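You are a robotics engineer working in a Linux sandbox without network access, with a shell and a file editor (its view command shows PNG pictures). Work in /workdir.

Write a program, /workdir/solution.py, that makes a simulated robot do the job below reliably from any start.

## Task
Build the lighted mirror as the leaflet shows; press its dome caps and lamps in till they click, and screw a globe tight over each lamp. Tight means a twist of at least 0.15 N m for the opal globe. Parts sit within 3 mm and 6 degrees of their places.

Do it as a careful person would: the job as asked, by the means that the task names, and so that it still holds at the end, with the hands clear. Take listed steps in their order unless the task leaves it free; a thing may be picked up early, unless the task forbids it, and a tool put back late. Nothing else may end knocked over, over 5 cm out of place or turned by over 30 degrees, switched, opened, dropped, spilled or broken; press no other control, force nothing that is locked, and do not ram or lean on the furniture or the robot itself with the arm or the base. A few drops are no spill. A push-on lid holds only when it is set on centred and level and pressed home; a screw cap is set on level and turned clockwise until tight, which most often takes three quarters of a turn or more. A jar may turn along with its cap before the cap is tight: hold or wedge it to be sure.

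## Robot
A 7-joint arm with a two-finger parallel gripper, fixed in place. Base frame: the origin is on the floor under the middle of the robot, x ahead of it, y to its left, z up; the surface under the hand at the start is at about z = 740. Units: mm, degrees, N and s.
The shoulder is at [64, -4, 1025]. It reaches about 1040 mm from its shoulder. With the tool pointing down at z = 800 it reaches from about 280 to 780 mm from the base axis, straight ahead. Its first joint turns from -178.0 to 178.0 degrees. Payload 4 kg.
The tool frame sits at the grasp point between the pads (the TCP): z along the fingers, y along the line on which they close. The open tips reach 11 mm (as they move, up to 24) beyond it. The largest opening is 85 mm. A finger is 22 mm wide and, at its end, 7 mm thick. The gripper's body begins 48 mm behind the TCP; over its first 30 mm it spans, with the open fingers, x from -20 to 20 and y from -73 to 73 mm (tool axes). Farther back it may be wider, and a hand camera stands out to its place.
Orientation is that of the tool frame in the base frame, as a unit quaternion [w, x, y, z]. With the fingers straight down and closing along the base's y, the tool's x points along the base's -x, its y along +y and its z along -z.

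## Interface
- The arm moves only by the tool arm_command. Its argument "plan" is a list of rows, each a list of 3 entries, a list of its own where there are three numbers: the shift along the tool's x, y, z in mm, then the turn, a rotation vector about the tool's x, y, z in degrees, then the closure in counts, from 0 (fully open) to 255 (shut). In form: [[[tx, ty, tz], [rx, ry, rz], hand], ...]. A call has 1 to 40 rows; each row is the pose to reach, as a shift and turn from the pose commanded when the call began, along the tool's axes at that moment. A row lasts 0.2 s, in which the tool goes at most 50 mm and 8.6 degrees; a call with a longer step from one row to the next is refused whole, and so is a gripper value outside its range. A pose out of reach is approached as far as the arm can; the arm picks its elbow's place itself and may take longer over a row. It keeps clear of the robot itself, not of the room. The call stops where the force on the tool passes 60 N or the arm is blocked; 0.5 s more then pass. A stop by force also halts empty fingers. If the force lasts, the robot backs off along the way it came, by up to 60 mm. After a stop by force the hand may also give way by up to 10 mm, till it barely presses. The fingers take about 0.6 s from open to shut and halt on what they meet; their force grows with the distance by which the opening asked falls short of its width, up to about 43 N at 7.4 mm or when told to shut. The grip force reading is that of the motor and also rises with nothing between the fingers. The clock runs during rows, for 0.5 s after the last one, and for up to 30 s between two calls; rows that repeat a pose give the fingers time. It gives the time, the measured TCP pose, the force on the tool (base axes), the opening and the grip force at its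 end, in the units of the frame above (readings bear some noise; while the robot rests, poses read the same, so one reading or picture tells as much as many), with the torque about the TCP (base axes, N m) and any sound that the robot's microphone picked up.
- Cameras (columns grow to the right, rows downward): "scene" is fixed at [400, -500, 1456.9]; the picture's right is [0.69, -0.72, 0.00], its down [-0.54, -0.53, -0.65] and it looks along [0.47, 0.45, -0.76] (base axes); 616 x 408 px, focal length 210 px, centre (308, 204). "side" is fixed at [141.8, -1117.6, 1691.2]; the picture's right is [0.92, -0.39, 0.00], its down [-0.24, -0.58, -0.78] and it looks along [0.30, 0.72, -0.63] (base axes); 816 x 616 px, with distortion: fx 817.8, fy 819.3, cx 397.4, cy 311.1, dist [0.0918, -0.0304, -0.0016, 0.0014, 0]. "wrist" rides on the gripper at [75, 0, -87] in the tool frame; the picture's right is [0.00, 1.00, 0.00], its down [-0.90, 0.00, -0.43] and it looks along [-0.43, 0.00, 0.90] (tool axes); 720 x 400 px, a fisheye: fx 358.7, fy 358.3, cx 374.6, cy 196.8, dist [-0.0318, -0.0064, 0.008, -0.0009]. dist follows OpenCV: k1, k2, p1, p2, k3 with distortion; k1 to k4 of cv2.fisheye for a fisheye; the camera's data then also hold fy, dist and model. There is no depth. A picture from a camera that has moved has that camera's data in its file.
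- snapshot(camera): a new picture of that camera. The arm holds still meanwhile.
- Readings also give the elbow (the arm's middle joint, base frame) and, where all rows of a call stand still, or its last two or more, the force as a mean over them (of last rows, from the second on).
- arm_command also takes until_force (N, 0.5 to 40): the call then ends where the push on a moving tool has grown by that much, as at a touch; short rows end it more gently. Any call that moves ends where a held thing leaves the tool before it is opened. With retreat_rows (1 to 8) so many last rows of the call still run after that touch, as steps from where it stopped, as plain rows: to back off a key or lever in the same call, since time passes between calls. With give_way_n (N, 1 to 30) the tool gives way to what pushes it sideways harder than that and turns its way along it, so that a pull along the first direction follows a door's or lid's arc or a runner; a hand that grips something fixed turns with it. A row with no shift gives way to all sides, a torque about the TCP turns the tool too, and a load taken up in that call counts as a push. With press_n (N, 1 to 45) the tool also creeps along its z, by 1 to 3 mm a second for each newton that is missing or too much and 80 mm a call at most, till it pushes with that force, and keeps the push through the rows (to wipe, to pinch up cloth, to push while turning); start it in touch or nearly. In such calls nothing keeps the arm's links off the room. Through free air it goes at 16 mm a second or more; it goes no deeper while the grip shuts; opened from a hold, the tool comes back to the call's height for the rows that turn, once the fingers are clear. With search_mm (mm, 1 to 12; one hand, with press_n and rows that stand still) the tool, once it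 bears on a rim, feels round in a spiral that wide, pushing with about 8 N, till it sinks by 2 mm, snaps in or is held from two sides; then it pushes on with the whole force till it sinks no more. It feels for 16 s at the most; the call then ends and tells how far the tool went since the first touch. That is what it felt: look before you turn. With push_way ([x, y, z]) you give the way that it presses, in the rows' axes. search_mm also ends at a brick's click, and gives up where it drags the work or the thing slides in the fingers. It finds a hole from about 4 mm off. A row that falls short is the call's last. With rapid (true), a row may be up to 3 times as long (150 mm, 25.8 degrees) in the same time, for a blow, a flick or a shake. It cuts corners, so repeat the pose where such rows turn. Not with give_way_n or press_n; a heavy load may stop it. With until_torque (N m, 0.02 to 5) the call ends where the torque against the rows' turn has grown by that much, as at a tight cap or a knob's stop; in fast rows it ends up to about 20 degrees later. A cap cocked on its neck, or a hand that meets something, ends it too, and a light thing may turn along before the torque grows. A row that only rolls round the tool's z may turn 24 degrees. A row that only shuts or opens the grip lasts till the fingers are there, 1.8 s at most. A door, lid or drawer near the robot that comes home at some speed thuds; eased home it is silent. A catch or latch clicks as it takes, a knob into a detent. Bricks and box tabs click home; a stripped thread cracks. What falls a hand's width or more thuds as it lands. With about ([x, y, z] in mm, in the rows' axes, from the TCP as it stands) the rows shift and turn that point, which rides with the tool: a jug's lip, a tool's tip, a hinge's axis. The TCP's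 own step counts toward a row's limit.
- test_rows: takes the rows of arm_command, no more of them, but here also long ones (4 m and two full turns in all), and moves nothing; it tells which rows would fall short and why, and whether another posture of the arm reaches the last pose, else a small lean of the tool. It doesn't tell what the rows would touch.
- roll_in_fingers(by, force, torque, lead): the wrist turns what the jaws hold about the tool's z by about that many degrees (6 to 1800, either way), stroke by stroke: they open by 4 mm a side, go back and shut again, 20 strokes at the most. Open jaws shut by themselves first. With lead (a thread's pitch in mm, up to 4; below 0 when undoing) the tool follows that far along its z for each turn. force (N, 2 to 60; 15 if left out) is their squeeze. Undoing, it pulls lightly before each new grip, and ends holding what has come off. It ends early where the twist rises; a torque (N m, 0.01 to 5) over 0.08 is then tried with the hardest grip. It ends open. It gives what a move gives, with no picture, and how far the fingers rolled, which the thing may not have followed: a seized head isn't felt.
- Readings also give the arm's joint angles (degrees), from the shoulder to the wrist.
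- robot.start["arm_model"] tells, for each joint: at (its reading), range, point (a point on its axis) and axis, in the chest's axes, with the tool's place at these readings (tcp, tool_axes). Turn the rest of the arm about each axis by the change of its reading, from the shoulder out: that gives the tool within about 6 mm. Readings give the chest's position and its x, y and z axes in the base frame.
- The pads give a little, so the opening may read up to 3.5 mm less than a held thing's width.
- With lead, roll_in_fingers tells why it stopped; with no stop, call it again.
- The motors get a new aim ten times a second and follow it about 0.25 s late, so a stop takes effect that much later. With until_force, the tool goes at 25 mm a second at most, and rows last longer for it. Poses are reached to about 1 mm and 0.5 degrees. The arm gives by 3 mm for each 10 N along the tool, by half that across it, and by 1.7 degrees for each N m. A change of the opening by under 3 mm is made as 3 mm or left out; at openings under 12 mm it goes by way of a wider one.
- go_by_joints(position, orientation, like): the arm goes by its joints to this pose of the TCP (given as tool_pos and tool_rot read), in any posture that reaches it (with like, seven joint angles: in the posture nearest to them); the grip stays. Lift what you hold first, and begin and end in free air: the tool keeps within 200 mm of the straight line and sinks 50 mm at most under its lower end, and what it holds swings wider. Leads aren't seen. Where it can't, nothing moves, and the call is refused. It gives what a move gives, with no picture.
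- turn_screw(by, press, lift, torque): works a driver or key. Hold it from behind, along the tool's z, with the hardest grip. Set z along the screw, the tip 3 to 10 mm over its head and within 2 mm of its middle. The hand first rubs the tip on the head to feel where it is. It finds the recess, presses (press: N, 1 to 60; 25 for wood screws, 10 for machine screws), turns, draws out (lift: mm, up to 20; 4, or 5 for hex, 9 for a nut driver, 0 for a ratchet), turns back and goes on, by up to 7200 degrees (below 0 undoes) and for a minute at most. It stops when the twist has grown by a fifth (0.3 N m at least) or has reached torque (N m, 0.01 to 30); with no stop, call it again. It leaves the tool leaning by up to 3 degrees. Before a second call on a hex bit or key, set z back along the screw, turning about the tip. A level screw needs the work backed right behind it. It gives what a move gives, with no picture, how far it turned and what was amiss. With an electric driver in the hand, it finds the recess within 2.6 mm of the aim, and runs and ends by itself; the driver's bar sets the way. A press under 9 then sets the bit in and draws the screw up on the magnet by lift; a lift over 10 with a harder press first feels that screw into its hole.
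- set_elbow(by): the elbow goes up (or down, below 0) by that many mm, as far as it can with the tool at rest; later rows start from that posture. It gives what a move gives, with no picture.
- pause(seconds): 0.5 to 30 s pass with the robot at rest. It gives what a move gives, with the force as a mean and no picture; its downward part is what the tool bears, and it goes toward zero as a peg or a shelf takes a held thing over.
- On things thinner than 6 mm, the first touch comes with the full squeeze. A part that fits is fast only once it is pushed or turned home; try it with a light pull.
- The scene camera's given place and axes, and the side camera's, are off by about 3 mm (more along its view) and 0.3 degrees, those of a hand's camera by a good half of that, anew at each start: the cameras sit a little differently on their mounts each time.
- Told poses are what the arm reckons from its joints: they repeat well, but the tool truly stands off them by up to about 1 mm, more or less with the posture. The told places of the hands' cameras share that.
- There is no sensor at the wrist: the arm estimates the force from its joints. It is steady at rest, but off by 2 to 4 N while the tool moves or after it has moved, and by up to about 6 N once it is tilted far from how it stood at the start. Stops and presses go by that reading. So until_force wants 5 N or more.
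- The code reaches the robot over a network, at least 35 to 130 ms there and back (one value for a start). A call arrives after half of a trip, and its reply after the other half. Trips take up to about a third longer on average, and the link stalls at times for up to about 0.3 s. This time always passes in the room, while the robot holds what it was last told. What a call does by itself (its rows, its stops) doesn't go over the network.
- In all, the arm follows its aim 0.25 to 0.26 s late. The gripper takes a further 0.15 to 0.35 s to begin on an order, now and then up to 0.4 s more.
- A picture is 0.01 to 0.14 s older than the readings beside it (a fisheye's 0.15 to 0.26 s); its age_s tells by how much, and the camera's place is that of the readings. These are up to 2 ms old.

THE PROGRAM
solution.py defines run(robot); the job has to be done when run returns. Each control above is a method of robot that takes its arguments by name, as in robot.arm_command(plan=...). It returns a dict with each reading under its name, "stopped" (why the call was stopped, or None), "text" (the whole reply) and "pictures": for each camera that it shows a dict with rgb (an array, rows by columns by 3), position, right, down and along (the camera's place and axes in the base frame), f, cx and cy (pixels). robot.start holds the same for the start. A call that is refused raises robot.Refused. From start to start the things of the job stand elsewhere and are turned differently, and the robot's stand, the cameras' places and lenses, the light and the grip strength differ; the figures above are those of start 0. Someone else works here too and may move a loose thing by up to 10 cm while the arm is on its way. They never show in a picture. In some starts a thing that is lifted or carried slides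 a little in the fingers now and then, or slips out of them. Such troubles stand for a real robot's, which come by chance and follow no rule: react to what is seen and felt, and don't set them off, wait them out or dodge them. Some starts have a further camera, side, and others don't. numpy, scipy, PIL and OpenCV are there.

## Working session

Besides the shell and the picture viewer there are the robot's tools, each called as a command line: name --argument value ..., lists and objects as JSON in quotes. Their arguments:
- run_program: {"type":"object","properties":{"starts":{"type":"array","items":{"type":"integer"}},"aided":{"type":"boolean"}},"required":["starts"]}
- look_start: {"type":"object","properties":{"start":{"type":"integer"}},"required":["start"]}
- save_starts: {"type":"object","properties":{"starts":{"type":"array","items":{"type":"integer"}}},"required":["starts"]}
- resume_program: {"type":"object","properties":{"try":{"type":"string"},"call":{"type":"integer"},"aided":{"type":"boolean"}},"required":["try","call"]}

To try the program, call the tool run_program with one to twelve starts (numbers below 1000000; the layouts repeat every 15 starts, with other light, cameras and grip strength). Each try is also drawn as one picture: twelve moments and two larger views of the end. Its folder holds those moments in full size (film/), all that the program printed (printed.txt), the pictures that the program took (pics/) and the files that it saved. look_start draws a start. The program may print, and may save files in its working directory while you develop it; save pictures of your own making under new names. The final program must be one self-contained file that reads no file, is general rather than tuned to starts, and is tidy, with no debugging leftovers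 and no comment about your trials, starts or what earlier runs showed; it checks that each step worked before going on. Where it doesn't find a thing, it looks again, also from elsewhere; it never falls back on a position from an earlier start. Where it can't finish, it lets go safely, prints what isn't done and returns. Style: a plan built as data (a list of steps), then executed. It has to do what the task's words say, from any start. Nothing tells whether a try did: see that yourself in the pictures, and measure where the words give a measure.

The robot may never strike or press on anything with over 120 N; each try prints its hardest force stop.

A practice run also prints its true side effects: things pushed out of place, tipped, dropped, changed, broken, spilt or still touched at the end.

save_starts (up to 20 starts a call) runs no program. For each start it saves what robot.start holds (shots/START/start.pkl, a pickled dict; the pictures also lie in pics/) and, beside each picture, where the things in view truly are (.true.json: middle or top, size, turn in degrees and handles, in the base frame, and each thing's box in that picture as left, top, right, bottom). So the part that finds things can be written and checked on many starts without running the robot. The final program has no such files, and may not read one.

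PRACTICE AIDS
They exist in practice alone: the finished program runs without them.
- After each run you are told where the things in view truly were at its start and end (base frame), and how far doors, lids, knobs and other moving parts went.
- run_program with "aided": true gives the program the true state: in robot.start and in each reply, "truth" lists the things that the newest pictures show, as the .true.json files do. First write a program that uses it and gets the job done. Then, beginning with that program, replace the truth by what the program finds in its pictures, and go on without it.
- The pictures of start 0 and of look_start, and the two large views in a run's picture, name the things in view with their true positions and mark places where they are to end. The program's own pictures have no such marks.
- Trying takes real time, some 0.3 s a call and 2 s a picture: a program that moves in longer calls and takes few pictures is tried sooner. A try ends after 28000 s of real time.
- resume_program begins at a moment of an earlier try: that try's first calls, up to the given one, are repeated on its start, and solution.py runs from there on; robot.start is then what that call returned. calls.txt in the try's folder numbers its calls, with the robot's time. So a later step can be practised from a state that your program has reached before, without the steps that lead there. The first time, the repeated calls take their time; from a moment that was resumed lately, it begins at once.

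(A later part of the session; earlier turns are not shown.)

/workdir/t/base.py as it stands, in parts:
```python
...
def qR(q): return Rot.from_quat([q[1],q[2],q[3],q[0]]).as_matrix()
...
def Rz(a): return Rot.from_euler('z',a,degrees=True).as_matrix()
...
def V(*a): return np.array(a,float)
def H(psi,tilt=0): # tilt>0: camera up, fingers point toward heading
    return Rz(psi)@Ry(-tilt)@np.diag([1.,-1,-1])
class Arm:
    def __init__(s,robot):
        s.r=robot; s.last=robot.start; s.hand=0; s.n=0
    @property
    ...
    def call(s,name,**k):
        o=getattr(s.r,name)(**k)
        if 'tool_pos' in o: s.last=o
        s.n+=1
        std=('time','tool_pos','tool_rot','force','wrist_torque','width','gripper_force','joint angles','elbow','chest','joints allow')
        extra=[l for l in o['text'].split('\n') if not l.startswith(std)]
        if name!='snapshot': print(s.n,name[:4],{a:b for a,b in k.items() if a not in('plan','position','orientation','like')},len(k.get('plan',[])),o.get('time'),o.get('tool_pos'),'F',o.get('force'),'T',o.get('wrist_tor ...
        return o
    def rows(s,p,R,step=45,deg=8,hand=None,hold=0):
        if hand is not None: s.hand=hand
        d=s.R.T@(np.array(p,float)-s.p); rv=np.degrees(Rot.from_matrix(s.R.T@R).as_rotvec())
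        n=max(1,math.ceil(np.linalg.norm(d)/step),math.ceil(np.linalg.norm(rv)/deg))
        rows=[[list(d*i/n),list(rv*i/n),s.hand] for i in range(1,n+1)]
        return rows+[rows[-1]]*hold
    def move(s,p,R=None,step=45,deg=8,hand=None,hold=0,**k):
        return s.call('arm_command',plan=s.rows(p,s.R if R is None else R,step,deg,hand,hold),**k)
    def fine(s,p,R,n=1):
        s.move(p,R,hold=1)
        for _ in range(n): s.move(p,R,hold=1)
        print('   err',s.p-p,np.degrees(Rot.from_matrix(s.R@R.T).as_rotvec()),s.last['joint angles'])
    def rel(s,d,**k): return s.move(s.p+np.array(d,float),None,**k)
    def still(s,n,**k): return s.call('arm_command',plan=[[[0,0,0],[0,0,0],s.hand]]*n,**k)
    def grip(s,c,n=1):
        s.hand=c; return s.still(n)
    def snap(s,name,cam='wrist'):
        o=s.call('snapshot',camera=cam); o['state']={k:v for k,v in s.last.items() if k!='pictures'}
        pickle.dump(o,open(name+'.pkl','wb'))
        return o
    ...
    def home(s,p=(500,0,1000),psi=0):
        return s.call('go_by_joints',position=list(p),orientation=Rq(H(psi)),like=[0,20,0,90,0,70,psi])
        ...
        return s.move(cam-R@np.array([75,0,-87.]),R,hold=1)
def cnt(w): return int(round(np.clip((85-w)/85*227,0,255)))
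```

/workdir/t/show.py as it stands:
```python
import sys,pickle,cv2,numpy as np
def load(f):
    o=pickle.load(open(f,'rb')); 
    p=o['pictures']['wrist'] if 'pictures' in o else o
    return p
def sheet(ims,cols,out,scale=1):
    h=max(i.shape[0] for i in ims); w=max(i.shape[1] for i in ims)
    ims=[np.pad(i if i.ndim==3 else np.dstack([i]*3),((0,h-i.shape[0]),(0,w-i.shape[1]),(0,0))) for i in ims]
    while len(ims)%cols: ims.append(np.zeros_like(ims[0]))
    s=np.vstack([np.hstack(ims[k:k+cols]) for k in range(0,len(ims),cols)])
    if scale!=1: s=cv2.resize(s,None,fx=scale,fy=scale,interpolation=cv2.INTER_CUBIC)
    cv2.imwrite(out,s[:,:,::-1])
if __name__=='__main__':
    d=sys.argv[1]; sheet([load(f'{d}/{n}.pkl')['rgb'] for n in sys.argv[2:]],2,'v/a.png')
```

run_program --starts '[0]' --aided true

```text
start 0: the program ran to its end; ended at 74 s after 64 calls; force stops 0; side effects: none; picture: runs/003_start0/film.png
truly, at the start (base frame, mm): mirror frame middle [619.0, -105.0, 757.0], turned -90.0 degrees; mirror pane middle [595.0, -370.0, 767.0], turned -90.0 degrees; dome cap middle [686.0, -543.0, 747.0], turned -87.0 degrees; dome cap middle [765.0, -417.0, 747.0], turned 152.0 degrees; dome cap middle [421.0, -501.0, 747.0], turned -66.0 degrees; dome cap middle [820.0, -344.0, 747.0], turned -104.0 degrees; capsule lamp middle [766.0, 193.0, 747.0], turned 166.0 degrees; capsule lamp middle [622.0, 338.0, 747.0], turned 171.0 degrees; capsule lamp middle [692.0, 329.0, 747.0], turned -45.0 degrees; capsule lamp middle [451.0, -26.0, 747.0], turned 151.0 degrees; capsule lamp middle [757.0, 244.0, 747.0], turned -69.0 degrees; capsule lamp middle [497.0, 313.0, 755.0], turned -33.0 degrees; opal globe middle [612.0, 272.0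, 771.0], turned -90.0 degrees; opal globe middle [613.0, 198.0, 771.0], turned -90.0 degrees; opal globe middle [437.0, 80.0, 763.0], turned 170.0 degrees; opal globe middle [583.0, 119.0, 771.0], turned -146.0 degrees
truly, at the end (base frame, mm): mirror frame middle [618.0, -105.0, 757.0], turned -90.0 degrees; mirror pane middle [618.0, -105.0, 773.0], turned -90.0 degrees; dome cap middle [686.0, -543.0, 747.0], turned -87.0 degrees; dome cap middle [765.0, -417.0, 747.0], turned 152.0 degrees; dome cap middle [538.0, -165.0, 773.0], turned -65.0 degrees; dome cap middle [820.0, -344.0, 747.0], turned -104.0 degrees; capsule lamp middle [766.0, 193.0, 747.0], turned 166.0 degrees; capsule lamp middle [622.0, 338.0, 747.0], turned 171.0 degrees; capsule lamp middle [451.0, -26.0, 747.0], turned 151.0 degrees; capsule lamp middle [757.0, 244.0, 747.0], turned -69.0 degrees; capsule lamp middle [497.0, 313.0, 755.0], turned -33.0 degrees; opal globe middle [612.0, 272.0, 771.0], turned -90.0 degrees; opal globe middle [613.0, 198.0, 771.0], turned -90.0 degrees; opal globe middle [437.0, 80.0, 763.0], turned 170.0 degrees; opal globe middle [583.0, 119.0, 771.0], turned -146.0 degrees; opal globe middle [426.0, 371.0, 763.0], turned 123.0 degrees
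6, 768.0] F [1.2, -1.0, -0.2] T [0.31, 0.1, 0.11] w 16.0 42.9 ['mean force: [1.2, -1.1, -0.1]']
50 arm_ {} 2 53.1 [420.8, -501.2, 848.9] F [1.0, 0.4, 0.5] T [0.09, 0.07, 0.1] w 16.0 42.9 []
51 arm_ {} 8 55.3 [539.2, -165.3, 839.8] F [0.1, 0.7, 1.2] T [0.01, 0.02, 0.08] w 16.0 43.4 []
52 arm_ {} 2 56.4 [539.0, -164.9, 802.8] F [1.3, 1.6, 1.7] T [-0.09, 0.18, 0.02] w 16.0 42.4 []
53 arm_ {} 2 57.4 [538.9, -164.7, 802.7] F [1.4, 1.3, 1.0] T [-0.04, 0.19, 0.01] w 16.0 42.1 []
   err [-0.1  0.3 -0.3] [ 0.11  0.   -0.23] [-16.6, 42.5, 4.2, 92.6, -4.2, 45.1, 22.5]
55 arm_ {'until_force': 6} 17 59.9 [538.2, -164.7, 795.2] F [1.0, -0.1, 2.5] T [0.17, 0.26, 0.09] w 16.0 42.7 ["stopped in row 9: the force on the tool changed by as much as was asked; the commanded pose now lies on the row's line, as far along as the tool got"]
56 arm_ {} 3 61.1 [538.4, -164.9, 795.2] F [-0.6, 1.5, 2.4] T [0.19, 0.27, 0.1] w 16.0 42.8 ['mean force: [0.04, 1.05, 2.26]']
58 arm_ {'press_n': 25, 'search_mm': 4} 10 70.6 [535.6, -164.9, 793.9] F [-0.1, 1.0, 0.6] T [0.09, 0.11, 0.02] w 16.0 42.6 ['mean force: [-1.18, 1.33, 9.51]', 'the tool went since the first touch: [-2.5, -0.1, -1.3]', 'heard: snap', 'stopped in row 10: it sank and bears again, or is held from two sides; the commanded pose is now the measured one']
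59 arm_ {} 3 71.9 [535.6, -164.9, 793.9] F [0.5, 0.7, 0.7] T [0.05, 0.13, 0.02] w 16.0 42.7 ['mean force: [0.23, 0.74, 0.84]']
61 arm_ {} 1 73.2 [535.7, -164.9, 794.0] F [1.1, 1.5, 0.3] T [-0.08, 0.14, 0.04] w 40.5 0.1 ['mean force: [0.97, 1.05, 0.21]']
62 arm_ {} 1 74.1 [535.8, -165.0, 833.9] F [1.0, -0.1, 1.2] T [0.11, 0.07, 0.14] w 40.5 0.0 []
[{'name': 'mirror frame', 'centre': [618.0, -105.0, 757.0], 'size': [300.0, 240.0, 34.0], 'yaw': -90.0, 'tilt': 0, 'foot_top_z': [740.0, 774.0]}, {'name': 'mirror pane', 'centre': [618.0, -105.0, 773.0], 'size': [150.0, 190.0, 22.0], 'yaw': -90.0, 'tilt': 0, 'foot_top_z': [762.0, 784.0]}, {'name': 'dome cap', 'centre': [686.0, -543.0, 747.0], 'size': [16.0, 16.0, 14.0], 'yaw': -87.0, 'tilt': 0, 'foot_top_z': [740.0, 754.0]}, {'name': 'dome cap', 'centre': [765.0, -417.0, 747.0], 'size': [16.0, 16.0, 14.0], 'yaw': 152.0, 'tilt': 0, 'foot_top_z': [740.0, 754.0]}, {'name': 'dome cap', 'centre': [538.0, -165.0, 773.0], 'size': [16.0, 16.0, 14.0], 'yaw': -65.0, 'tilt': 0, 'foot_top_z': [766.0, 780.0]}, {'name': 'dome cap', 'centre': [820.0, -344.0, 747.0], 'size': [16.0, 16.0, 14.0], 'yaw': -104.0, 'tilt': 0, 'foot_top_z': [740.0, 754.0]}]
```

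```bash
cd /workdir; d=$(ls -d runs/* | tail -1); cut -c1-420 $d/printed.txt; python3 t/show.py $d p0 p3 p4 p6 c1 c3 c5 c6
```

```text
1 go_b {} 0 6.5 [500.7, -99.9, 999.7] F [2.7, 1.6, 1.7] T [-0.13, 0.37, 0.12] w 85.1 0.1 []
[-12.7, 21.8, 0.1, 87.9, 0.2, 70.4, 13.0]
2 arm_ {} 1 7.7 [500.1, -99.9, 1000.0] F [2.4, 0.3, 0.2] T [0.12, 0.39, 0.16] w 68.0 0.0 ['mean force: [2.51, 0.7, 0.65]']
4 arm_ {} 1 9.1 [500.2, -99.8, 999.9] F [1.5, 1.1, 1.4] T [-0.03, 0.21, 0.14] w 52.1 0.0 ['mean force: [1.54, 0.93, 1.18]']
6 arm_ {} 1 10.4 [500.2, -99.8, 1000.0] F [1.5, 0.9, 1.4] T [0.01, 0.21, 0.14] w 35.1 0.1 ['mean force: [1.42, 1.05, 1.42]']
8 arm_ {} 1 11.8 [500.2, -99.8, 999.9] F [1.4, 1.2, 1.6] T [-0.04, 0.19, 0.14] w 25.3 0.1 ['mean force: [1.44, 1.05, 1.43]']
10 arm_ {} 1 13.0 [500.2, -99.8, 1000.0] F [1.4, 1.0, 1.3] T [-0.01, 0.21, 0.14] w 18.1 0.2 ['mean force: [1.44, 1.05, 1.41]']
12 arm_ {} 1 14.3 [500.2, -99.8, 1000.0] F [1.6, 0.9, 1.5] T [0.0, 0.22, 0.14] w 11.2 0.1 ['mean force: [1.47, 1.07, 1.42]']
14 arm_ {} 1 16.1 [500.2, -99.8, 1000.0] F [1.5, 1.1, 1.5] T [-0.02, 0.21, 0.14] w 85.1 0.1 ['mean force: [1.46, 1.04, 1.42]']
16 arm_ {} 12 19.3 [554.0, -370.2, 898.4] F [0.6, 1.3, 1.6] T [-0.08, 0.15, 0.03] w 72.4 0.0 []
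17 arm_ {} 3 20.5 [555.2, -370.5, 815.5] F [0.4, -0.5, 0.0] T [0.19, 0.1, 0.02] w 72.4 0.1 []
18 arm_ {} 2 21.5 [554.9, -369.2, 815.6] F [1.4, 1.6, 0.4] T [-0.09, 0.25, 0.04] w 72.4 0.1 []
19 arm_ {} 2 22.6 [554.9, -370.7, 814.3] F [0.6, 1.1, 1.0] T [-0.03, 0.11, 0.06] w 72.4 0.2 []
   err [-0.1 -0.7 -0.7] [-0.08 -0.24  0.16] [-44.2, 55.2, -16.0, 63.9, 14.7, 62.4, 118.1]
21 arm_ {} 2 23.7 [555.0, -369.5, 783.3] F [0.4, -0.5, 2.0] T [0.13, 0.03, 0.03] w 72.4 0.1 []
22 arm_ {} 2 24.7 [555.1, -370.4, 783.2] F [0.3, 1.2, 1.3] T [-0.09, 0.04, 0.01] w 72.4 0.0 []
   err [ 0.1 -0.4  0.2] [-0.16  0.49 -0.4 ] [-43.6, 57.9, -15.2, 64.3, 15.3, 60.0, 117.1]
24 arm_ {} 1 26.8 [554.9, -371.0, 783.8] F [0.9, 0.1, 4.7] T [-0.04, 0.13, -0.02] w 49.6 42.7 ['mean force: [0.25, 0.84, 3.1]']
26 arm_ {} 6 28.8 [555.1, -370.5, 832.5] F [0.0, 2.7, -0.4] T [-0.28, 0.05, -0.03] w 49.6 43.0 ['mean force: [0.13, 2.39, -0.2]']
29 arm_ {} 9 31.5 [577.8, -105.0, 835.6] F [0.9, 2.2, 1.0] T [-0.21, 0.12, 0.06] w 49.6 43.4 []
30 arm_ {} 2 32.5 [579.3, -104.3, 804.7] F [1.0, 0.0, -1.2] T [0.16, 0.17, 0.09] w 49.6 42.9 []
31 arm_ {} 2 33.6 [579.4, -105.8, 805.3] F [0.9, 1.0, -0.9] T [0.0, 0.15, 0.05] w 49.6 43.0 []
   err [ 0.4 -0.8  0.3] [-0.16  0.16  0.08] [-20.7, 46.0, -15.6, 86.6, 15.0, 49.6, 89.8]
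33 arm_ {'until_force': 6} 13 35.4 [578.7, -105.0, 801.0] F [-0.3, 0.4, -0.4] T [0.02, 0.1, 0.15] w 49.6 42.7 ["stopped in row 5: the force on the tool changed by as much as was asked; the commanded pose now lies on the row's line, as far along as the tool got"]
35 arm_ {} 3 36.7 [578.6, -105.0, 800.9] F [0.1, 0.5, 0.2] T [0.06, 0.1, 0.14] w 49.6 42.6 ['mean force: [0.15, 0.53, 0.21]']
36 arm_ {} 1 38.4 [578.6, -105.0, 801.0] F [0.6, 0.0, 0.2] T [0.13, 0.04, 0.15] w 71.6 0.0 ['mean force: [0.49, 0.09, 0.25]']
37 arm_ {} 2 39.6 [578.1, -105.1, 881.3] F [2.2, -0.4, 1.1] T [0.19, 0.29, 0.12] w 71.6 0.1 []
[{'name': 'mirror frame', 'centre': [619.0, -105.0, 757.0], 'size': [300.0, 240.0, 34.0], 'yaw': -90.0, 'tilt': 0, 'foot_top_z': [740.0, 774.0]}, {'name': 'mirror pane', 'centre': [618.0, -105.0, 773.0], 'size': [150.0, 190.0, 22.0], 'yaw': -90.0, 'tilt': 0, 'foot_top_z': [762.0, 784.0]}]
40 arm_ {} 12 42.9 [420.2, -501.5, 858.5] F [0.5, -1.2, 2.2] T [0.29, 0.13, 0.09] w 40.5 0.0 []
41 arm_ {} 3 44.1 [421.6, -500.0, 789.6] F [2.4, 0.1, 2.2] T [0.13, 0.23, 0.11] w 40.5 0.0 []
42 arm_ {} 2 45.1 [421.1, -501.3, 790.0] F [0.8, 1.2, 0.8] T [0.03, -0.02, 0.09] w 40.5 0.1 []
   err [ 0.1 -0.3  0. ] [-0.46  0.11 -0.11] [-51.9, 55.6, 4.9, 65.6, -4.3, 58.7, 56.8]
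44 arm_ {'until_force': 6} 14 48.5 [420.8, -501.9, 762.5] F [0.4, 1.1, 1.3] T [0.06, 0.05, 0.17] w 40.9 0.1 ["stopped in row 13: the force on the tool changed by as much as was asked; the commanded pose now lies on the row's line, as far along as the tool got"]
45 arm_ {} 3 49.7 [420.8, -502.0, 762.5] F [0.9, 1.0, 0.6] T [0.02, 0.08, 0.17] w 40.5 0.0 ['mean force: [0.79, 1.03, 0.82]']
46 arm_ {} 1 50.6 [420.2, -501.5, 768.1] F [1.3, -1.2, -0.2] T [0.33, 0.1, 0.11] w 40.5 0.1 []
48 arm_ {} 1 51.9 [420.3, -501.6, 768.0] F [1.2, -1.0, -0.2] T [0.31, 0.1, 0.11] w 16.0 42.9 ['mean force: [1.2, -1.1, -0.1]']
50 arm_ {} 2 53.1 [420.8, -501.2, 848.9] F [1.0, 0.4, 0.5] T [0.09, 0.07, 0.1] w 16.0 42.9 []
51 arm_ {} 8 55.3 [539.2, -165.3, 839.8] F [0.1, 0.7, 1.2] T [0.01, 0.02, 0.08] w 16.0 43.4 []
52 arm_ {} 2 56.4 [539.0, -164.9, 802.8] F [1.3, 1.6, 1.7] T [-0.09, 0.18, 0.02] w 16.0 42.4 []
53 arm_ {} 2 57.4 [538.9, -164.7, 802.7] F [1.4, 1.3, 1.0] T [-0.04, 0.19, 0.01] w 16.0 42.1 []
   err [-0.1  0.3 -0.3] [ 0.11  0.   -0.23] [-16.6, 42.5, 4.2, 92.6, -4.2, 45.1, 22.5]
55 arm_ {'until_force': 6} 17 59.9 [538.2, -164.7, 795.2] F [1.0, -0.1, 2.5] T [0.17, 0.26, 0.09] w 16.0 42.7 ["stopped in row 9: the force on the tool changed by as much as was asked; the commanded pose now lies on the row's line, as far along as the tool got"]
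56 arm_ {} 3 61.1 [538.4, -164.9, 795.2] F [-0.6, 1.5, 2.4] T [0.19, 0.27, 0.1] w 16.0 42.8 ['mean force: [0.04, 1.05, 2.26]']
58 arm_ {'press_n': 25, 'search_mm': 4} 10 70.6 [535.6, -164.9, 793.9] F [-0.1, 1.0, 0.6] T [0.09, 0.11, 0.02] w 16.0 42.6 ['mean force: [-1.18, 1.33, 9.51]', 'the tool went since the first touch: [-2.5, -0.1, -1.3]', 'heard: snap', 'stopped in row 10: it sank and bears again, or is held from two sides; the commanded pose is now the measured one']
59 arm_ {} 3 71.9 [535.6, -164.9, 793.9] F [0.5, 0.7, 0.7] T [0.05, 0.13, 0.02] w 16.0 42.7 ['mean force: [0.23, 0.74, 0.84]']
61 arm_ {} 1 73.2 [535.7, -164.9, 794.0] F [1.1, 1.5, 0.3] T [-0.08, 0.14, 0.04] w 40.5 0.1 ['mean force: [0.97, 1.05, 0.21]']
62 arm_ {} 1 74.1 [535.8, -165.0, 833.9] F [1.0, -0.1, 1.2] T [0.11, 0.07, 0.14] w 40.5 0.0 []
[{'name': 'mirror frame', 'centre': [618.0, -105.0, 757.0], 'size': [300.0, 240.0, 34.0], 'yaw': -90.0, 'tilt': 0, 'foot_top_z': [740.0, 774.0]}, {'name': 'mirror pane', 'centre': [618.0, -105.0, 773.0], 'size': [150.0, 190.0, 22.0], 'yaw': -90.0, 'tilt': 0, 'foot_top_z': [762.0, 784.0]}, {'name': 'dome cap', 'centre': [686.0, -543.0, 747.0], 'size': [16.0, 16.0, 14.0], 'yaw': -87.0, 'tilt': 0, 'foot_top_z': [740.0, 
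```

View /workdir/v/a.png

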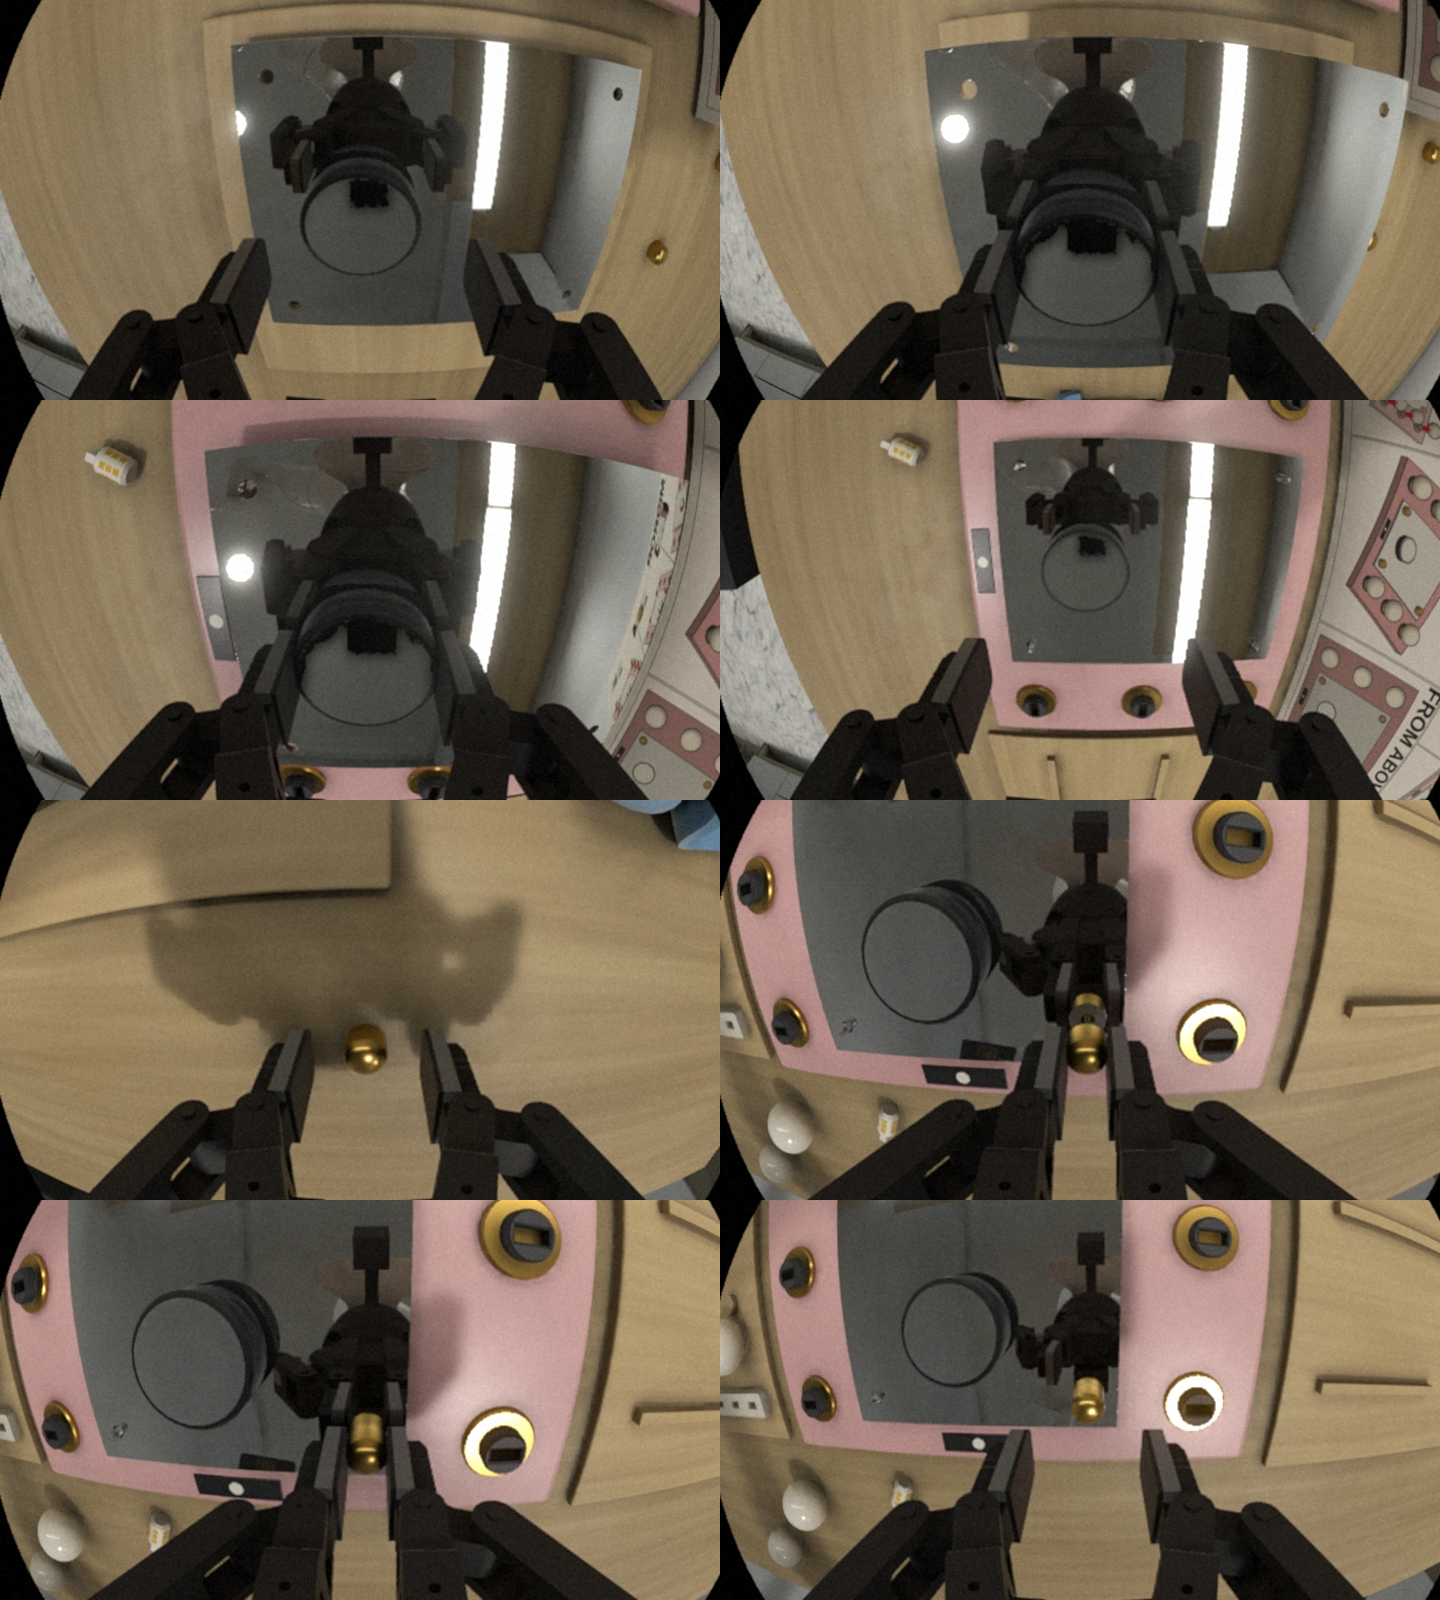

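```bash
cd /workdir
python3 - <<'E'
s=open('/workdir/t/base.py').read()
s=s.replace("s.r=robot; s.last=robot.start; s.hand=0; s.n=0","s.r=robot; s.last=robot.start; s.hand=0; s.n=0; s.cp=s.p; s.cR=s.R")
s=s.replace("""        s.n+=1
""","""        s.n+=1
        if name=='arm_command':
            t,rv,_=k['plan'][-1]; tgt=s.cp+s.cR@np.array(t,float); tR=s.cR@Rot.from_rotvec(rv,degrees=True).as_matrix()
            if o['stopped'] and 'on the row' in o['text'] and np.linalg.norm(t)>0:
                u=(tgt-s.cp)/np.linalg.norm(t); s.cp=s.cp+u*(u@(s.p-s.cp))
                if np.linalg.norm(rv)>1: s.cR=s.R
            elif o['stopped'] or 'press_n' in k or 'give_way_n' in k: s.cp,s.cR=s.p,s.R
            else: s.cp,s.cR=tgt,tR
        elif name=='go_by_joints': s.cp,s.cR=np.array(k['position'],float),qR(k['orientation'])
        elif name=='roll_in_fingers': s.cp,s.cR=s.p,s.R
""")
s=s.replace("d=s.R.T@(np.array(p,float)-s.p); rv=np.degrees(Rot.from_matrix(s.R.T@R).as_rotvec())","d=s.cR.T@(np.array(p,float)-s.cp); rv=np.degrees(Rot.from_matrix(s.cR.T@R).as_rotvec())")
s=s.replace("s.R if R is None else R","s.cR if R is None else R").replace("s.move(s.p+np.array(d,float)","s.move(s.cp+np.array(d,float)")
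s=s.replace("""        s.move(p,R,hold=1)
        for _ in range(n): s.move(p,R,hold=1)
""","""        s.move(p,R,hold=1)
""")
s=s.replace("(85-w)/85*227","(85-w)*3")
open('/workdir/t/base.py','w').write(s)
E
cat > t/e3.py <<'E'
def lampR(yaw):  # lying, blade toward yaw, blade on edge
    h=Rz(yaw)@V(1,0,0); z=-h; x=V(0,0,1); return np.column_stack([x,np.cross(z,x),z])
def run(robot):
    a=Arm(robot)
    a.home((500,-100,1000),0)
    a.move([451,-26,850],H(-29),hand=cnt(34))
    c=V(451,-26,747)+4*(Rz(-29)@V(1,0,0))
    a.fine(c+[0,0,40],H(-29)); a.snap('l0')
    a.fine(c+[0,0,19],H(-29)); a.grip(255); a.snap('l1')
    a.rel([0,0,50]); a.move([440,-200,816],H(-90))
    a.fine([440,-200,772],H(-90)); a.rel([0,0,-12],step=2,until_force=6); a.grip(cnt(30)); a.snap('l2')
    a.rel([0,0,80])
    a.move([440,-220,880],H(0)); a.move([440,-220,880],H(90,20))
    R=H(90,60); o=V(440,-188,747)
    corner=o+V(0,-12,-6); p=corner-R@V(-11,0,24.2)
    a.move(p+[0,0,60],R); a.fine(p+[0,0,15],R); a.snap('l3')
    a.rel([0,0,-20],step=2,until_force=6); print('touch',a.p-p); a.fine(a.cp+[0,0,1.0],R); a.snap('l4')
    a.grip(255); a.snap('l5'); a.snap('l5s','side')
    Ro=lampR(90); rel_R=a.R.T@Ro; rel_p=a.R.T@(o-a.p); print(rel_p)
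    a.rel([0,0,80]); a.snap('l6')
    Rt=H(90,-30); print(Rt@rel_R)
    s=V(536,10,774); p=s-Rt@rel_p
    a.move(p+[0,0,60],Rt); a.fine(p+[0,0,12],Rt); a.snap('l7')
    a.rel([0,0,-16],step=1.5,until_force=6); print('touch',a.p-p); a.snap('l8')
    a.still(10,press_n=25,search_mm=4,push_way=list(Rt.T@V(0,0,-1))); print('end',a.p-p); a.snap('l9')
    a.grip(cnt(30)); a.rel([0,0,60]); a.snap('l10'); print([t for t in a.snap('l10s','side')['truth'] if 'lamp' in t['name']])
    # globe
    a.move([437,80,900],H(0),hand=cnt(70)); a.fine([437,80,810],H(0)); a.snap('g0')
    a.fine([437,80,774],H(0)); a.grip(255); a.snap('g1')
    a.rel([0,0,90]); a.move([536,10,864],H(0)); a.fine([536,10,838],H(0)); a.snap('g2')
    a.rel([0,0,-45],step=3,until_force=6); a.snap('g3'); a.still(3)
    a.call('roll_in_fingers',by=1080,force=15,torque=0.25,lead=2); a.snap('g4')
    print([t for t in a.snap('g4s','side')['truth'] if 'globe' in t['name']])
    a.hand=cnt(70); a.rel([0,0,60]); a.snap('g5')
E
cat t/base.py t/e3.py > solution.py
```

```text
(no output)
```

run_program --starts '[0]' --aided true

```text
start 0: the program ran to its end; ended at 148 s after 56 calls; force stops 0; side effects: none; picture: runs/004_start0/film.png
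truly, at the start (base frame, mm): mirror frame middle [619.0, -105.0, 757.0], turned -90.0 degrees; mirror pane middle [595.0, -370.0, 767.0], turned -90.0 degrees; dome cap middle [686.0, -543.0, 747.0], turned -87.0 degrees; dome cap middle [765.0, -417.0, 747.0], turned 152.0 degrees; dome cap middle [421.0, -501.0, 747.0], turned -66.0 degrees; dome cap middle [820.0, -344.0, 747.0], turned -104.0 degrees; capsule lamp middle [766.0, 193.0, 747.0], turned 166.0 degrees; capsule lamp middle [622.0, 338.0, 747.0], turned 171.0 degrees; capsule lamp middle [692.0, 329.0, 747.0], turned -45.0 degrees; capsule lamp middle [451.0, -26.0, 747.0], turned 151.0 degrees; capsule lamp middle [757.0, 244.0, 747.0], turned -69.0 degrees; capsule lamp middle [497.0, 313.0, 755.0], turned -33.0 degrees; opal globe middle [612.0, 272.0, 771.0], turned -90.0 degrees; opal globe middle [613.0, 198.0, 771.0], turned -90.0 degrees; opal globe middle [437.0, 80.0, 763.0], turned 170.0 degrees; opal globe middle [583.0, 119.0, 771.0], turned -146.0 degrees
truly, at the end (base frame, mm): mirror frame middle [619.0, -105.0, 757.0], turned -90.0 degrees; mirror pane middle [595.0, -370.0, 767.0], turned -90.0 degrees; dome cap middle [686.0, -543.0, 747.0], turned -87.0 degrees; dome cap middle [765.0, -417.0, 747.0], turned 152.0 degrees; dome cap middle [421.0, -501.0, 747.0], turned -66.0 degrees; dome cap middle [820.0, -344.0, 747.0], turned -104.0 degrees; capsule lamp middle [766.0, 193.0, 747.0], turned 166.0 degrees; capsule lamp middle [622.0, 338.0, 747.0], turned 171.0 degrees; capsule lamp middle [692.0, 329.0, 747.0], turned -45.0 degrees; capsule lamp middle [464.0, 46.0, 747.0], turned -128.0 degrees; capsule lamp middle [757.0, 244.0, 747.0], turned -69.0 degrees; capsule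 lamp middle [497.0, 313.0, 755.0], turned -33.0 degrees; opal globe middle [612.0, 272.0, 771.0], turned -90.0 degrees; opal globe middle [613.0, 198.0, 771.0], turned -90.0 degrees; opal globe middle [536.0, 10.0, 789.0], turned -41.0 degrees; opal globe middle [583.0, 119.0, 771.0], turned -146.0 degrees
_z': [747.0, 763.0]}]
39 arm_ {} 12 68.0 [436.0, 74.9, 895.2] F [1.5, -0.2, 1.8] T [0.14, 0.14, 0.1] w 69.9 0.0 []
40 arm_ {} 3 69.3 [435.5, 73.8, 805.2] F [0.9, 0.4, -0.2] T [0.16, 0.18, 0.18] w 69.9 0.1 []
   err [-1.5 -6.2 -4.8] [-0.69  0.34 -0.34] [13.5, 31.6, 3.0, 116.9, -1.9, 31.9, -9.7]
42 arm_ {} 2 70.5 [435.1, 73.6, 769.3] F [0.4, -1.2, 0.4] T [0.35, -0.03, 0.09] w 69.9 0.0 []
   err [-1.9 -6.4 -4.7] [-0.69  0.23 -0.23] [13.3, 36.4, 2.6, 118.2, -2.2, 25.8, -9.4]
43 arm_ {} 1 72.4 [434.9, 73.6, 769.3] F [0.4, -1.4, 0.3] T [0.38, -0.04, 0.09] w 42.0 42.2 ['mean force: [0.51, -1.34, 0.4]']
45 arm_ {} 2 73.6 [435.9, 74.6, 860.1] F [1.2, 1.4, 0.6] T [-0.03, 0.12, -0.01] w 42.0 43.3 []
46 arm_ {} 3 74.9 [534.2, 3.6, 859.8] F [0.5, 1.0, 1.3] T [-0.06, 0.08, 0.06] w 42.0 42.8 []
47 arm_ {} 2 76.0 [534.7, 3.5, 833.8] F [1.5, 0.4, 2.0] T [0.06, 0.15, 0.07] w 42.0 43.0 []
   err [-1.3 -6.5 -4.2] [-0.69  0.34 -0.23] [3.1, 36.6, 3.6, 97.7, -2.1, 46.2, 1.1]
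49 arm_ {'until_force': 6} 15 79.2 [534.3, 3.1, 803.4] F [0.2, 0.3, 2.9] T [0.09, -0.01, 0.13] w 42.0 42.7 ["stopped in row 12: the force on the tool changed by as much as was asked; the commanded pose now lies on the row's line, as far along as the tool got"]
51 arm_ {} 3 80.5 [534.5, 3.1, 803.4] F [0.2, 0.4, 2.6] T [0.1, -0.05, 0.13] w 42.0 42.6 ['mean force: [0.26, 0.38, 2.47]']
52 roll {'by': 1080, 'force': 15, 'torque': 0.25, 'lead': 2} 0 145.8 [536.5, 9.1, 805.4] F [2.1, 1.0, 0.0] T [-0.06, 0.2, 0.03] w 61.9 0.0 ['mean force: [2.35, 1.1, 0.11]', 'fingers rolled: 930.0', 'strokes: 6']
[{'name': 'opal globe', 'centre': [612.0, 272.0, 771.0], 'size': [43.0, 43.0, 46.0], 'yaw': -90.0, 'tilt': 0, 'foot_top_z': [748.0, 793.0]}, {'name': 'opal globe', 'centre': [613.0, 198.0, 771.0], 'size': [43.0, 43.0, 46.0], 'yaw': -90.0, 'tilt': 0, 'foot_top_z': [748.0, 793.0]}, {'name': 'opal globe', 'centre': [536.0, 10.0, 789.0], 'size': [43.0, 43.0, 46.0], 'yaw': -41.0, 'tilt': 0, 'foot_top_z': [766.0, 812.0]}, {'name': 'opal globe', 'centre': [583.0, 119.0, 771.0], 'size': [43.0, 43.0, 46.0], 'yaw': -146.0, 'tilt': 0, 'foot_top_z': [748.0, 793.0]}, {'name': 'opal globe', 'centre': [426.0, 371.0, 763.0], 'size': [43.0, 43.0, 46.0], 'yaw': 123.0, 'tilt': 0, 'foot_top_z': [740.0, 785.0]}, {'name': 'opal globe', 'centre': [359.0, 170.0, 763.0], 'size': [43.0, 43.0, 46.0], 'yaw': -143.0, 'tilt': 0, 'foot_top_z': [740.0, 785.0]}]
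55 arm_ {} 2 147.6 [536.4, 9.1, 865.2] F [2.7, 0.5, -0.3] T [-0.02, 0.28, 0.05] w 69.9 0.0 []
```

```bash
cd /workdir; d=$(ls -d runs/* | tail -1); cut -c1-520 $d/printed.txt | head -50; python3 t/show.py $d l0 l3 l5 l7 l9 l10 g2 g5
```

```text
1 go_b {} 0 6.5 [500.7, -99.9, 999.7] F [2.7, 1.6, 1.7] T [-0.13, 0.37, 0.12] w 85.1 0.1 []
2 arm_ {} 4 8.4 [450.5, -26.3, 850.3] F [1.7, 0.5, 1.7] T [-0.03, 0.23, 0.16] w 34.4 0.1 []
3 arm_ {} 3 9.7 [454.2, -27.5, 787.2] F [0.3, -0.1, -0.6] T [0.12, -0.04, 0.1] w 34.4 0.0 []
   err [-0.3   0.44  0.2 ] [-0.05  0.25  0.18] [-1.3, 34.9, 4.0, 115.5, -4.6, 30.0, -20.2]
5 arm_ {} 2 10.8 [454.1, -27.5, 765.5] F [1.5, 1.8, 3.0] T [-0.12, 0.18, 0.08] w 34.4 0.0 []
   err [-0.4   0.44 -0.5 ] [-0.05  0.25  0.18] [-1.6, 37.8, 3.7, 116.1, -5.0, 26.5, -19.8]
6 arm_ {} 1 12.3 [454.1, -27.5, 765.6] F [1.8, 2.0, 2.9] T [-0.15, 0.22, 0.07] w 0.0 30.8 ['mean force: [1.71, 1.95, 2.9]']
8 arm_ {} 2 13.4 [454.5, -28.1, 816.5] F [1.1, 0.8, 1.2] T [0.01, 0.15, 0.02] w 0.0 31.1 []
9 arm_ {} 8 15.7 [440.2, -201.0, 816.0] F [2.0, 0.4, 0.2] T [0.04, 0.22, 0.06] w 0.0 30.1 []
10 arm_ {} 2 16.7 [439.6, -200.3, 771.4] F [1.3, 0.3, 1.9] T [0.1, 0.18, 0.11] w 0.0 30.7 []
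   err [-0.4 -0.3 -0.6] [ 0.    0.   -0.16] [-15.5, 40.1, 18.3, 110.1, -21.7, 33.2, -42.0]
11 arm_ {'until_force': 6} 6 18.8 [439.7, -200.4, 763.6] F [0.8, -0.2, 0.8] T [0.09, 0.09, 0.19] w 0.0 30.5 ["stopped in row 6: the force on the tool changed by as much as was asked; the commanded pose now lies on the row's line, as far along as the tool got"]
12 arm_ {} 1 20.2 [439.9, -199.9, 763.7] F [0.3, 2.1, 0.5] T [-0.18, 0.02, 0.16] w 30.0 0.1 ['mean force: [0.45, 1.27, 0.51]']
14 arm_ {} 2 21.6 [439.5, -199.6, 843.9] F [1.5, 1.0, -0.4] T [-0.04, 0.24, 0.1] w 30.0 0.0 []
15 arm_ {} 12 24.6 [440.0, -220.5, 880.6] F [3.3, 2.1, 1.4] T [-0.14, 0.49, 0.03] w 30.0 0.1 []
16 arm_ {} 12 27.6 [439.9, -220.5, 880.3] F [0.2, 1.5, 1.3] T [-0.14, 0.01, 0.12] w 30.0 0.0 []
17 arm_ {} 5 29.2 [439.4, -216.0, 823.0] F [-0.5, 2.1, 3.0] T [-0.49, -0.02, 0.16] w 30.0 0.1 []
18 arm_ {} 2 30.3 [439.8, -214.8, 777.6] F [-0.5, 0.1, 2.6] T [-0.3, -0.04, 0.08] w 30.0 0.1 []
   err [-0.2   0.66 -0.03] [ 0.2  -0.05  0.25] [-67.0, 77.1, -35.2, 64.2, -5.6, 89.4, 135.1]
20 arm_ {'until_force': 6} 10 33.3 [440.2, -215.5, 761.3] F [0.3, 1.4, 2.8] T [-0.23, 0.0, 0.17] w 30.0 0.3 ["stopped in row 10: the force on the tool changed by as much as was asked; the commanded pose now lies on the row's line, as far along as the tool got"]
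touch [ 0.2  -0.04 -1.33]
21 arm_ {} 2 34.3 [440.1, -215.5, 762.4] F [0.6, 1.7, 0.6] T [-0.12, 0.0, 0.15] w 30.0 0.0 []
   err [ 0.1  -0.04  0.1 ] [ 0.09 -0.08  0.14] [-66.8, 78.6, -34.9, 63.4, -5.1, 88.7, 135.7]
23 arm_ {} 1 35.7 [440.1, -215.5, 762.4] F [0.5, 1.7, 0.6] T [-0.11, -0.01, 0.13] w 0.0 34.5 ['mean force: [0.58, 1.76, 0.52]']
[ 0.36 -0.05 31.52]
26 arm_ {} 2 37.2 [440.0, -215.0, 842.8] F [1.1, 0.7, 3.4] T [-0.4, 0.03, 0.21] w 0.0 34.4 []
[[ 0. -1. -0.]
 [ 1.  0.  0.]
 [-0. -0.  1.]]
28 arm_ {} 12 40.3 [536.4, 25.5, 861.9] F [2.0, 0.2, 0.6] T [0.09, 0.12, -0.02] w 0.0 34.6 []
29 arm_ {} 3 41.5 [535.6, 25.2, 813.4] F [2.1, 1.0, 2.5] T [0.18, 0.08, 0.07] w 0.0 34.4 []
   err [-0.45 -0.24 -0.08] [-0.08 -0.08  0.02] [18.1, 46.0, -4.1, 93.0, 36.6, 58.9, 44.5]
31 arm_ {'until_force': 6} 11 44.5 [536.1, 25.4, 797.5] F [1.3, -0.1, 2.6] T [0.29, 0.02, 0.1] w 0.0 34.5 []
touch [ 0.05 -0.04 -3.98]
33 arm_ {'press_n': 25, 'search_mm': 4, 'push_way': [np.float64(0.49999999999999994), np.float64(0.0), np.float64(0.8660254037844387)]} 10 61.9 [539.1, 25.6, 796.4] F [0.7, 9.5, 8.8] T [0.09, 0.14, -0.03] w 0.0 34.4 ['mean force: [1.12, 7.25, 8.32]', 'the tool went since the first touch: [2.1, -0.4, 0.0]']
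end [ 3.05  0.16 -5.08]
35 arm_ {} 1 63.7 [538.9, 25.3, 796.7] F [1.2, -0.8, 0.1] T [0.22, 0.1, -0.01] w 30.0 0.1 ['mean force: [1.56, -0.56, 0.03]']
36 arm_ {} 2 64.7 [537.4, 19.5, 852.3] F [1.3, -0.5, -0.7] T [0.25, 0.03, -0.02] w 30.0 0.1 []
[{'name': 'capsule lamp', 'centre': [766.0, 193.0, 747.0], 'size': [14.0, 14.0, 32.0], 'yaw': 166.0, 'tilt': 90, 'foot_top_z': [740.0, 754.0]}, {'name': 'capsule lamp', 'centre': [692.0, 329.0, 747.0], 'size': [14.0, 14.0, 32.0], 'yaw': -45.0, 'tilt': 90, 'foot_top_z': [740.0, 754.0]}, {'name': 'capsule lamp', 'centre': [464.0, 46.0, 747.0], 'size': [14.0, 14.0, 32.0], 'yaw': -128.0, 'tilt': 90, 'foot_top_z': [738.0, 756.0]}, {'name': 'capsule lamp', 'centre': [757.0, 244.0, 747.0], 'size': [14.0, 14.0, 32.0], 'yaw
39 arm_ {} 12 68.0 [436.0, 74.9, 895.2] F [1.5, -0.2, 1.8] T [0.14, 0.14, 0.1] w 69.9 0.0 []
40 arm_ {} 3 69.3 [435.5, 73.8, 805.2] F [0.9, 0.4, -0.2] T [0.16, 0.18, 0.18] w 69.9 0.1 []
   err [-1.5 -6.2 -4.8] [-0.69  0.34 -0.34] [13.5, 31.6, 3.0, 116.9, -1.9, 31.9, -9.7]
42 arm_ {} 2 70.5 [435.1, 73.6, 769.3] F [0.4, -1.2, 0.4] T [0.35, -0.03, 0.09] w 69.9 0.0 []
   err [-1.9 -6.4 -4.7] [-0.69  0.23 -0.23] [13.3, 36.4, 2.6, 118.2, -2.2, 25.8, -9.4]
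43 arm_ {} 1 72.4 [434.9, 73.6, 769.3] F [0.4, -1.4, 0.3] T [0.38, -0.04, 0.09] w 42.0 42.2 ['mean force: [0.51, -1.34, 0.4]']
45 arm_ {} 2 73.6 [435.9, 74.6, 860.1] F [1.2, 1.4, 0.6] T [-0.03, 0.12, -0.01] w 42.0 43.3 []
46 arm_ {} 3 74.9 [534.2, 3.6, 859.8] F [0.5, 1.0, 1.3] T [-0.06, 0.08, 0.06] w 42.0 42.8 []
47 arm_ {} 2 76.0 [534.7, 3.5, 833.8] F [1.5, 0.4, 2.0] T [0.06, 0.15, 0.07] w 42.0 43.0 []
   err [-1.3 -6.5 -4.2] [-0.69  0.34 -0.23] [3.1, 36.6, 3.6, 97.7, -2.1, 46.2, 1.1]
49 arm_ {'until_force': 6} 15 79.2 [534.3, 3.1, 803.4] F [0.2, 0.3, 2.9] T [0.09, -0.01, 0.13] w 42.0 42.7 ["stopped in row 12: the force on the tool changed by as much as was asked; the commanded pose now lies on the row's line, as far along as the tool got"]
```

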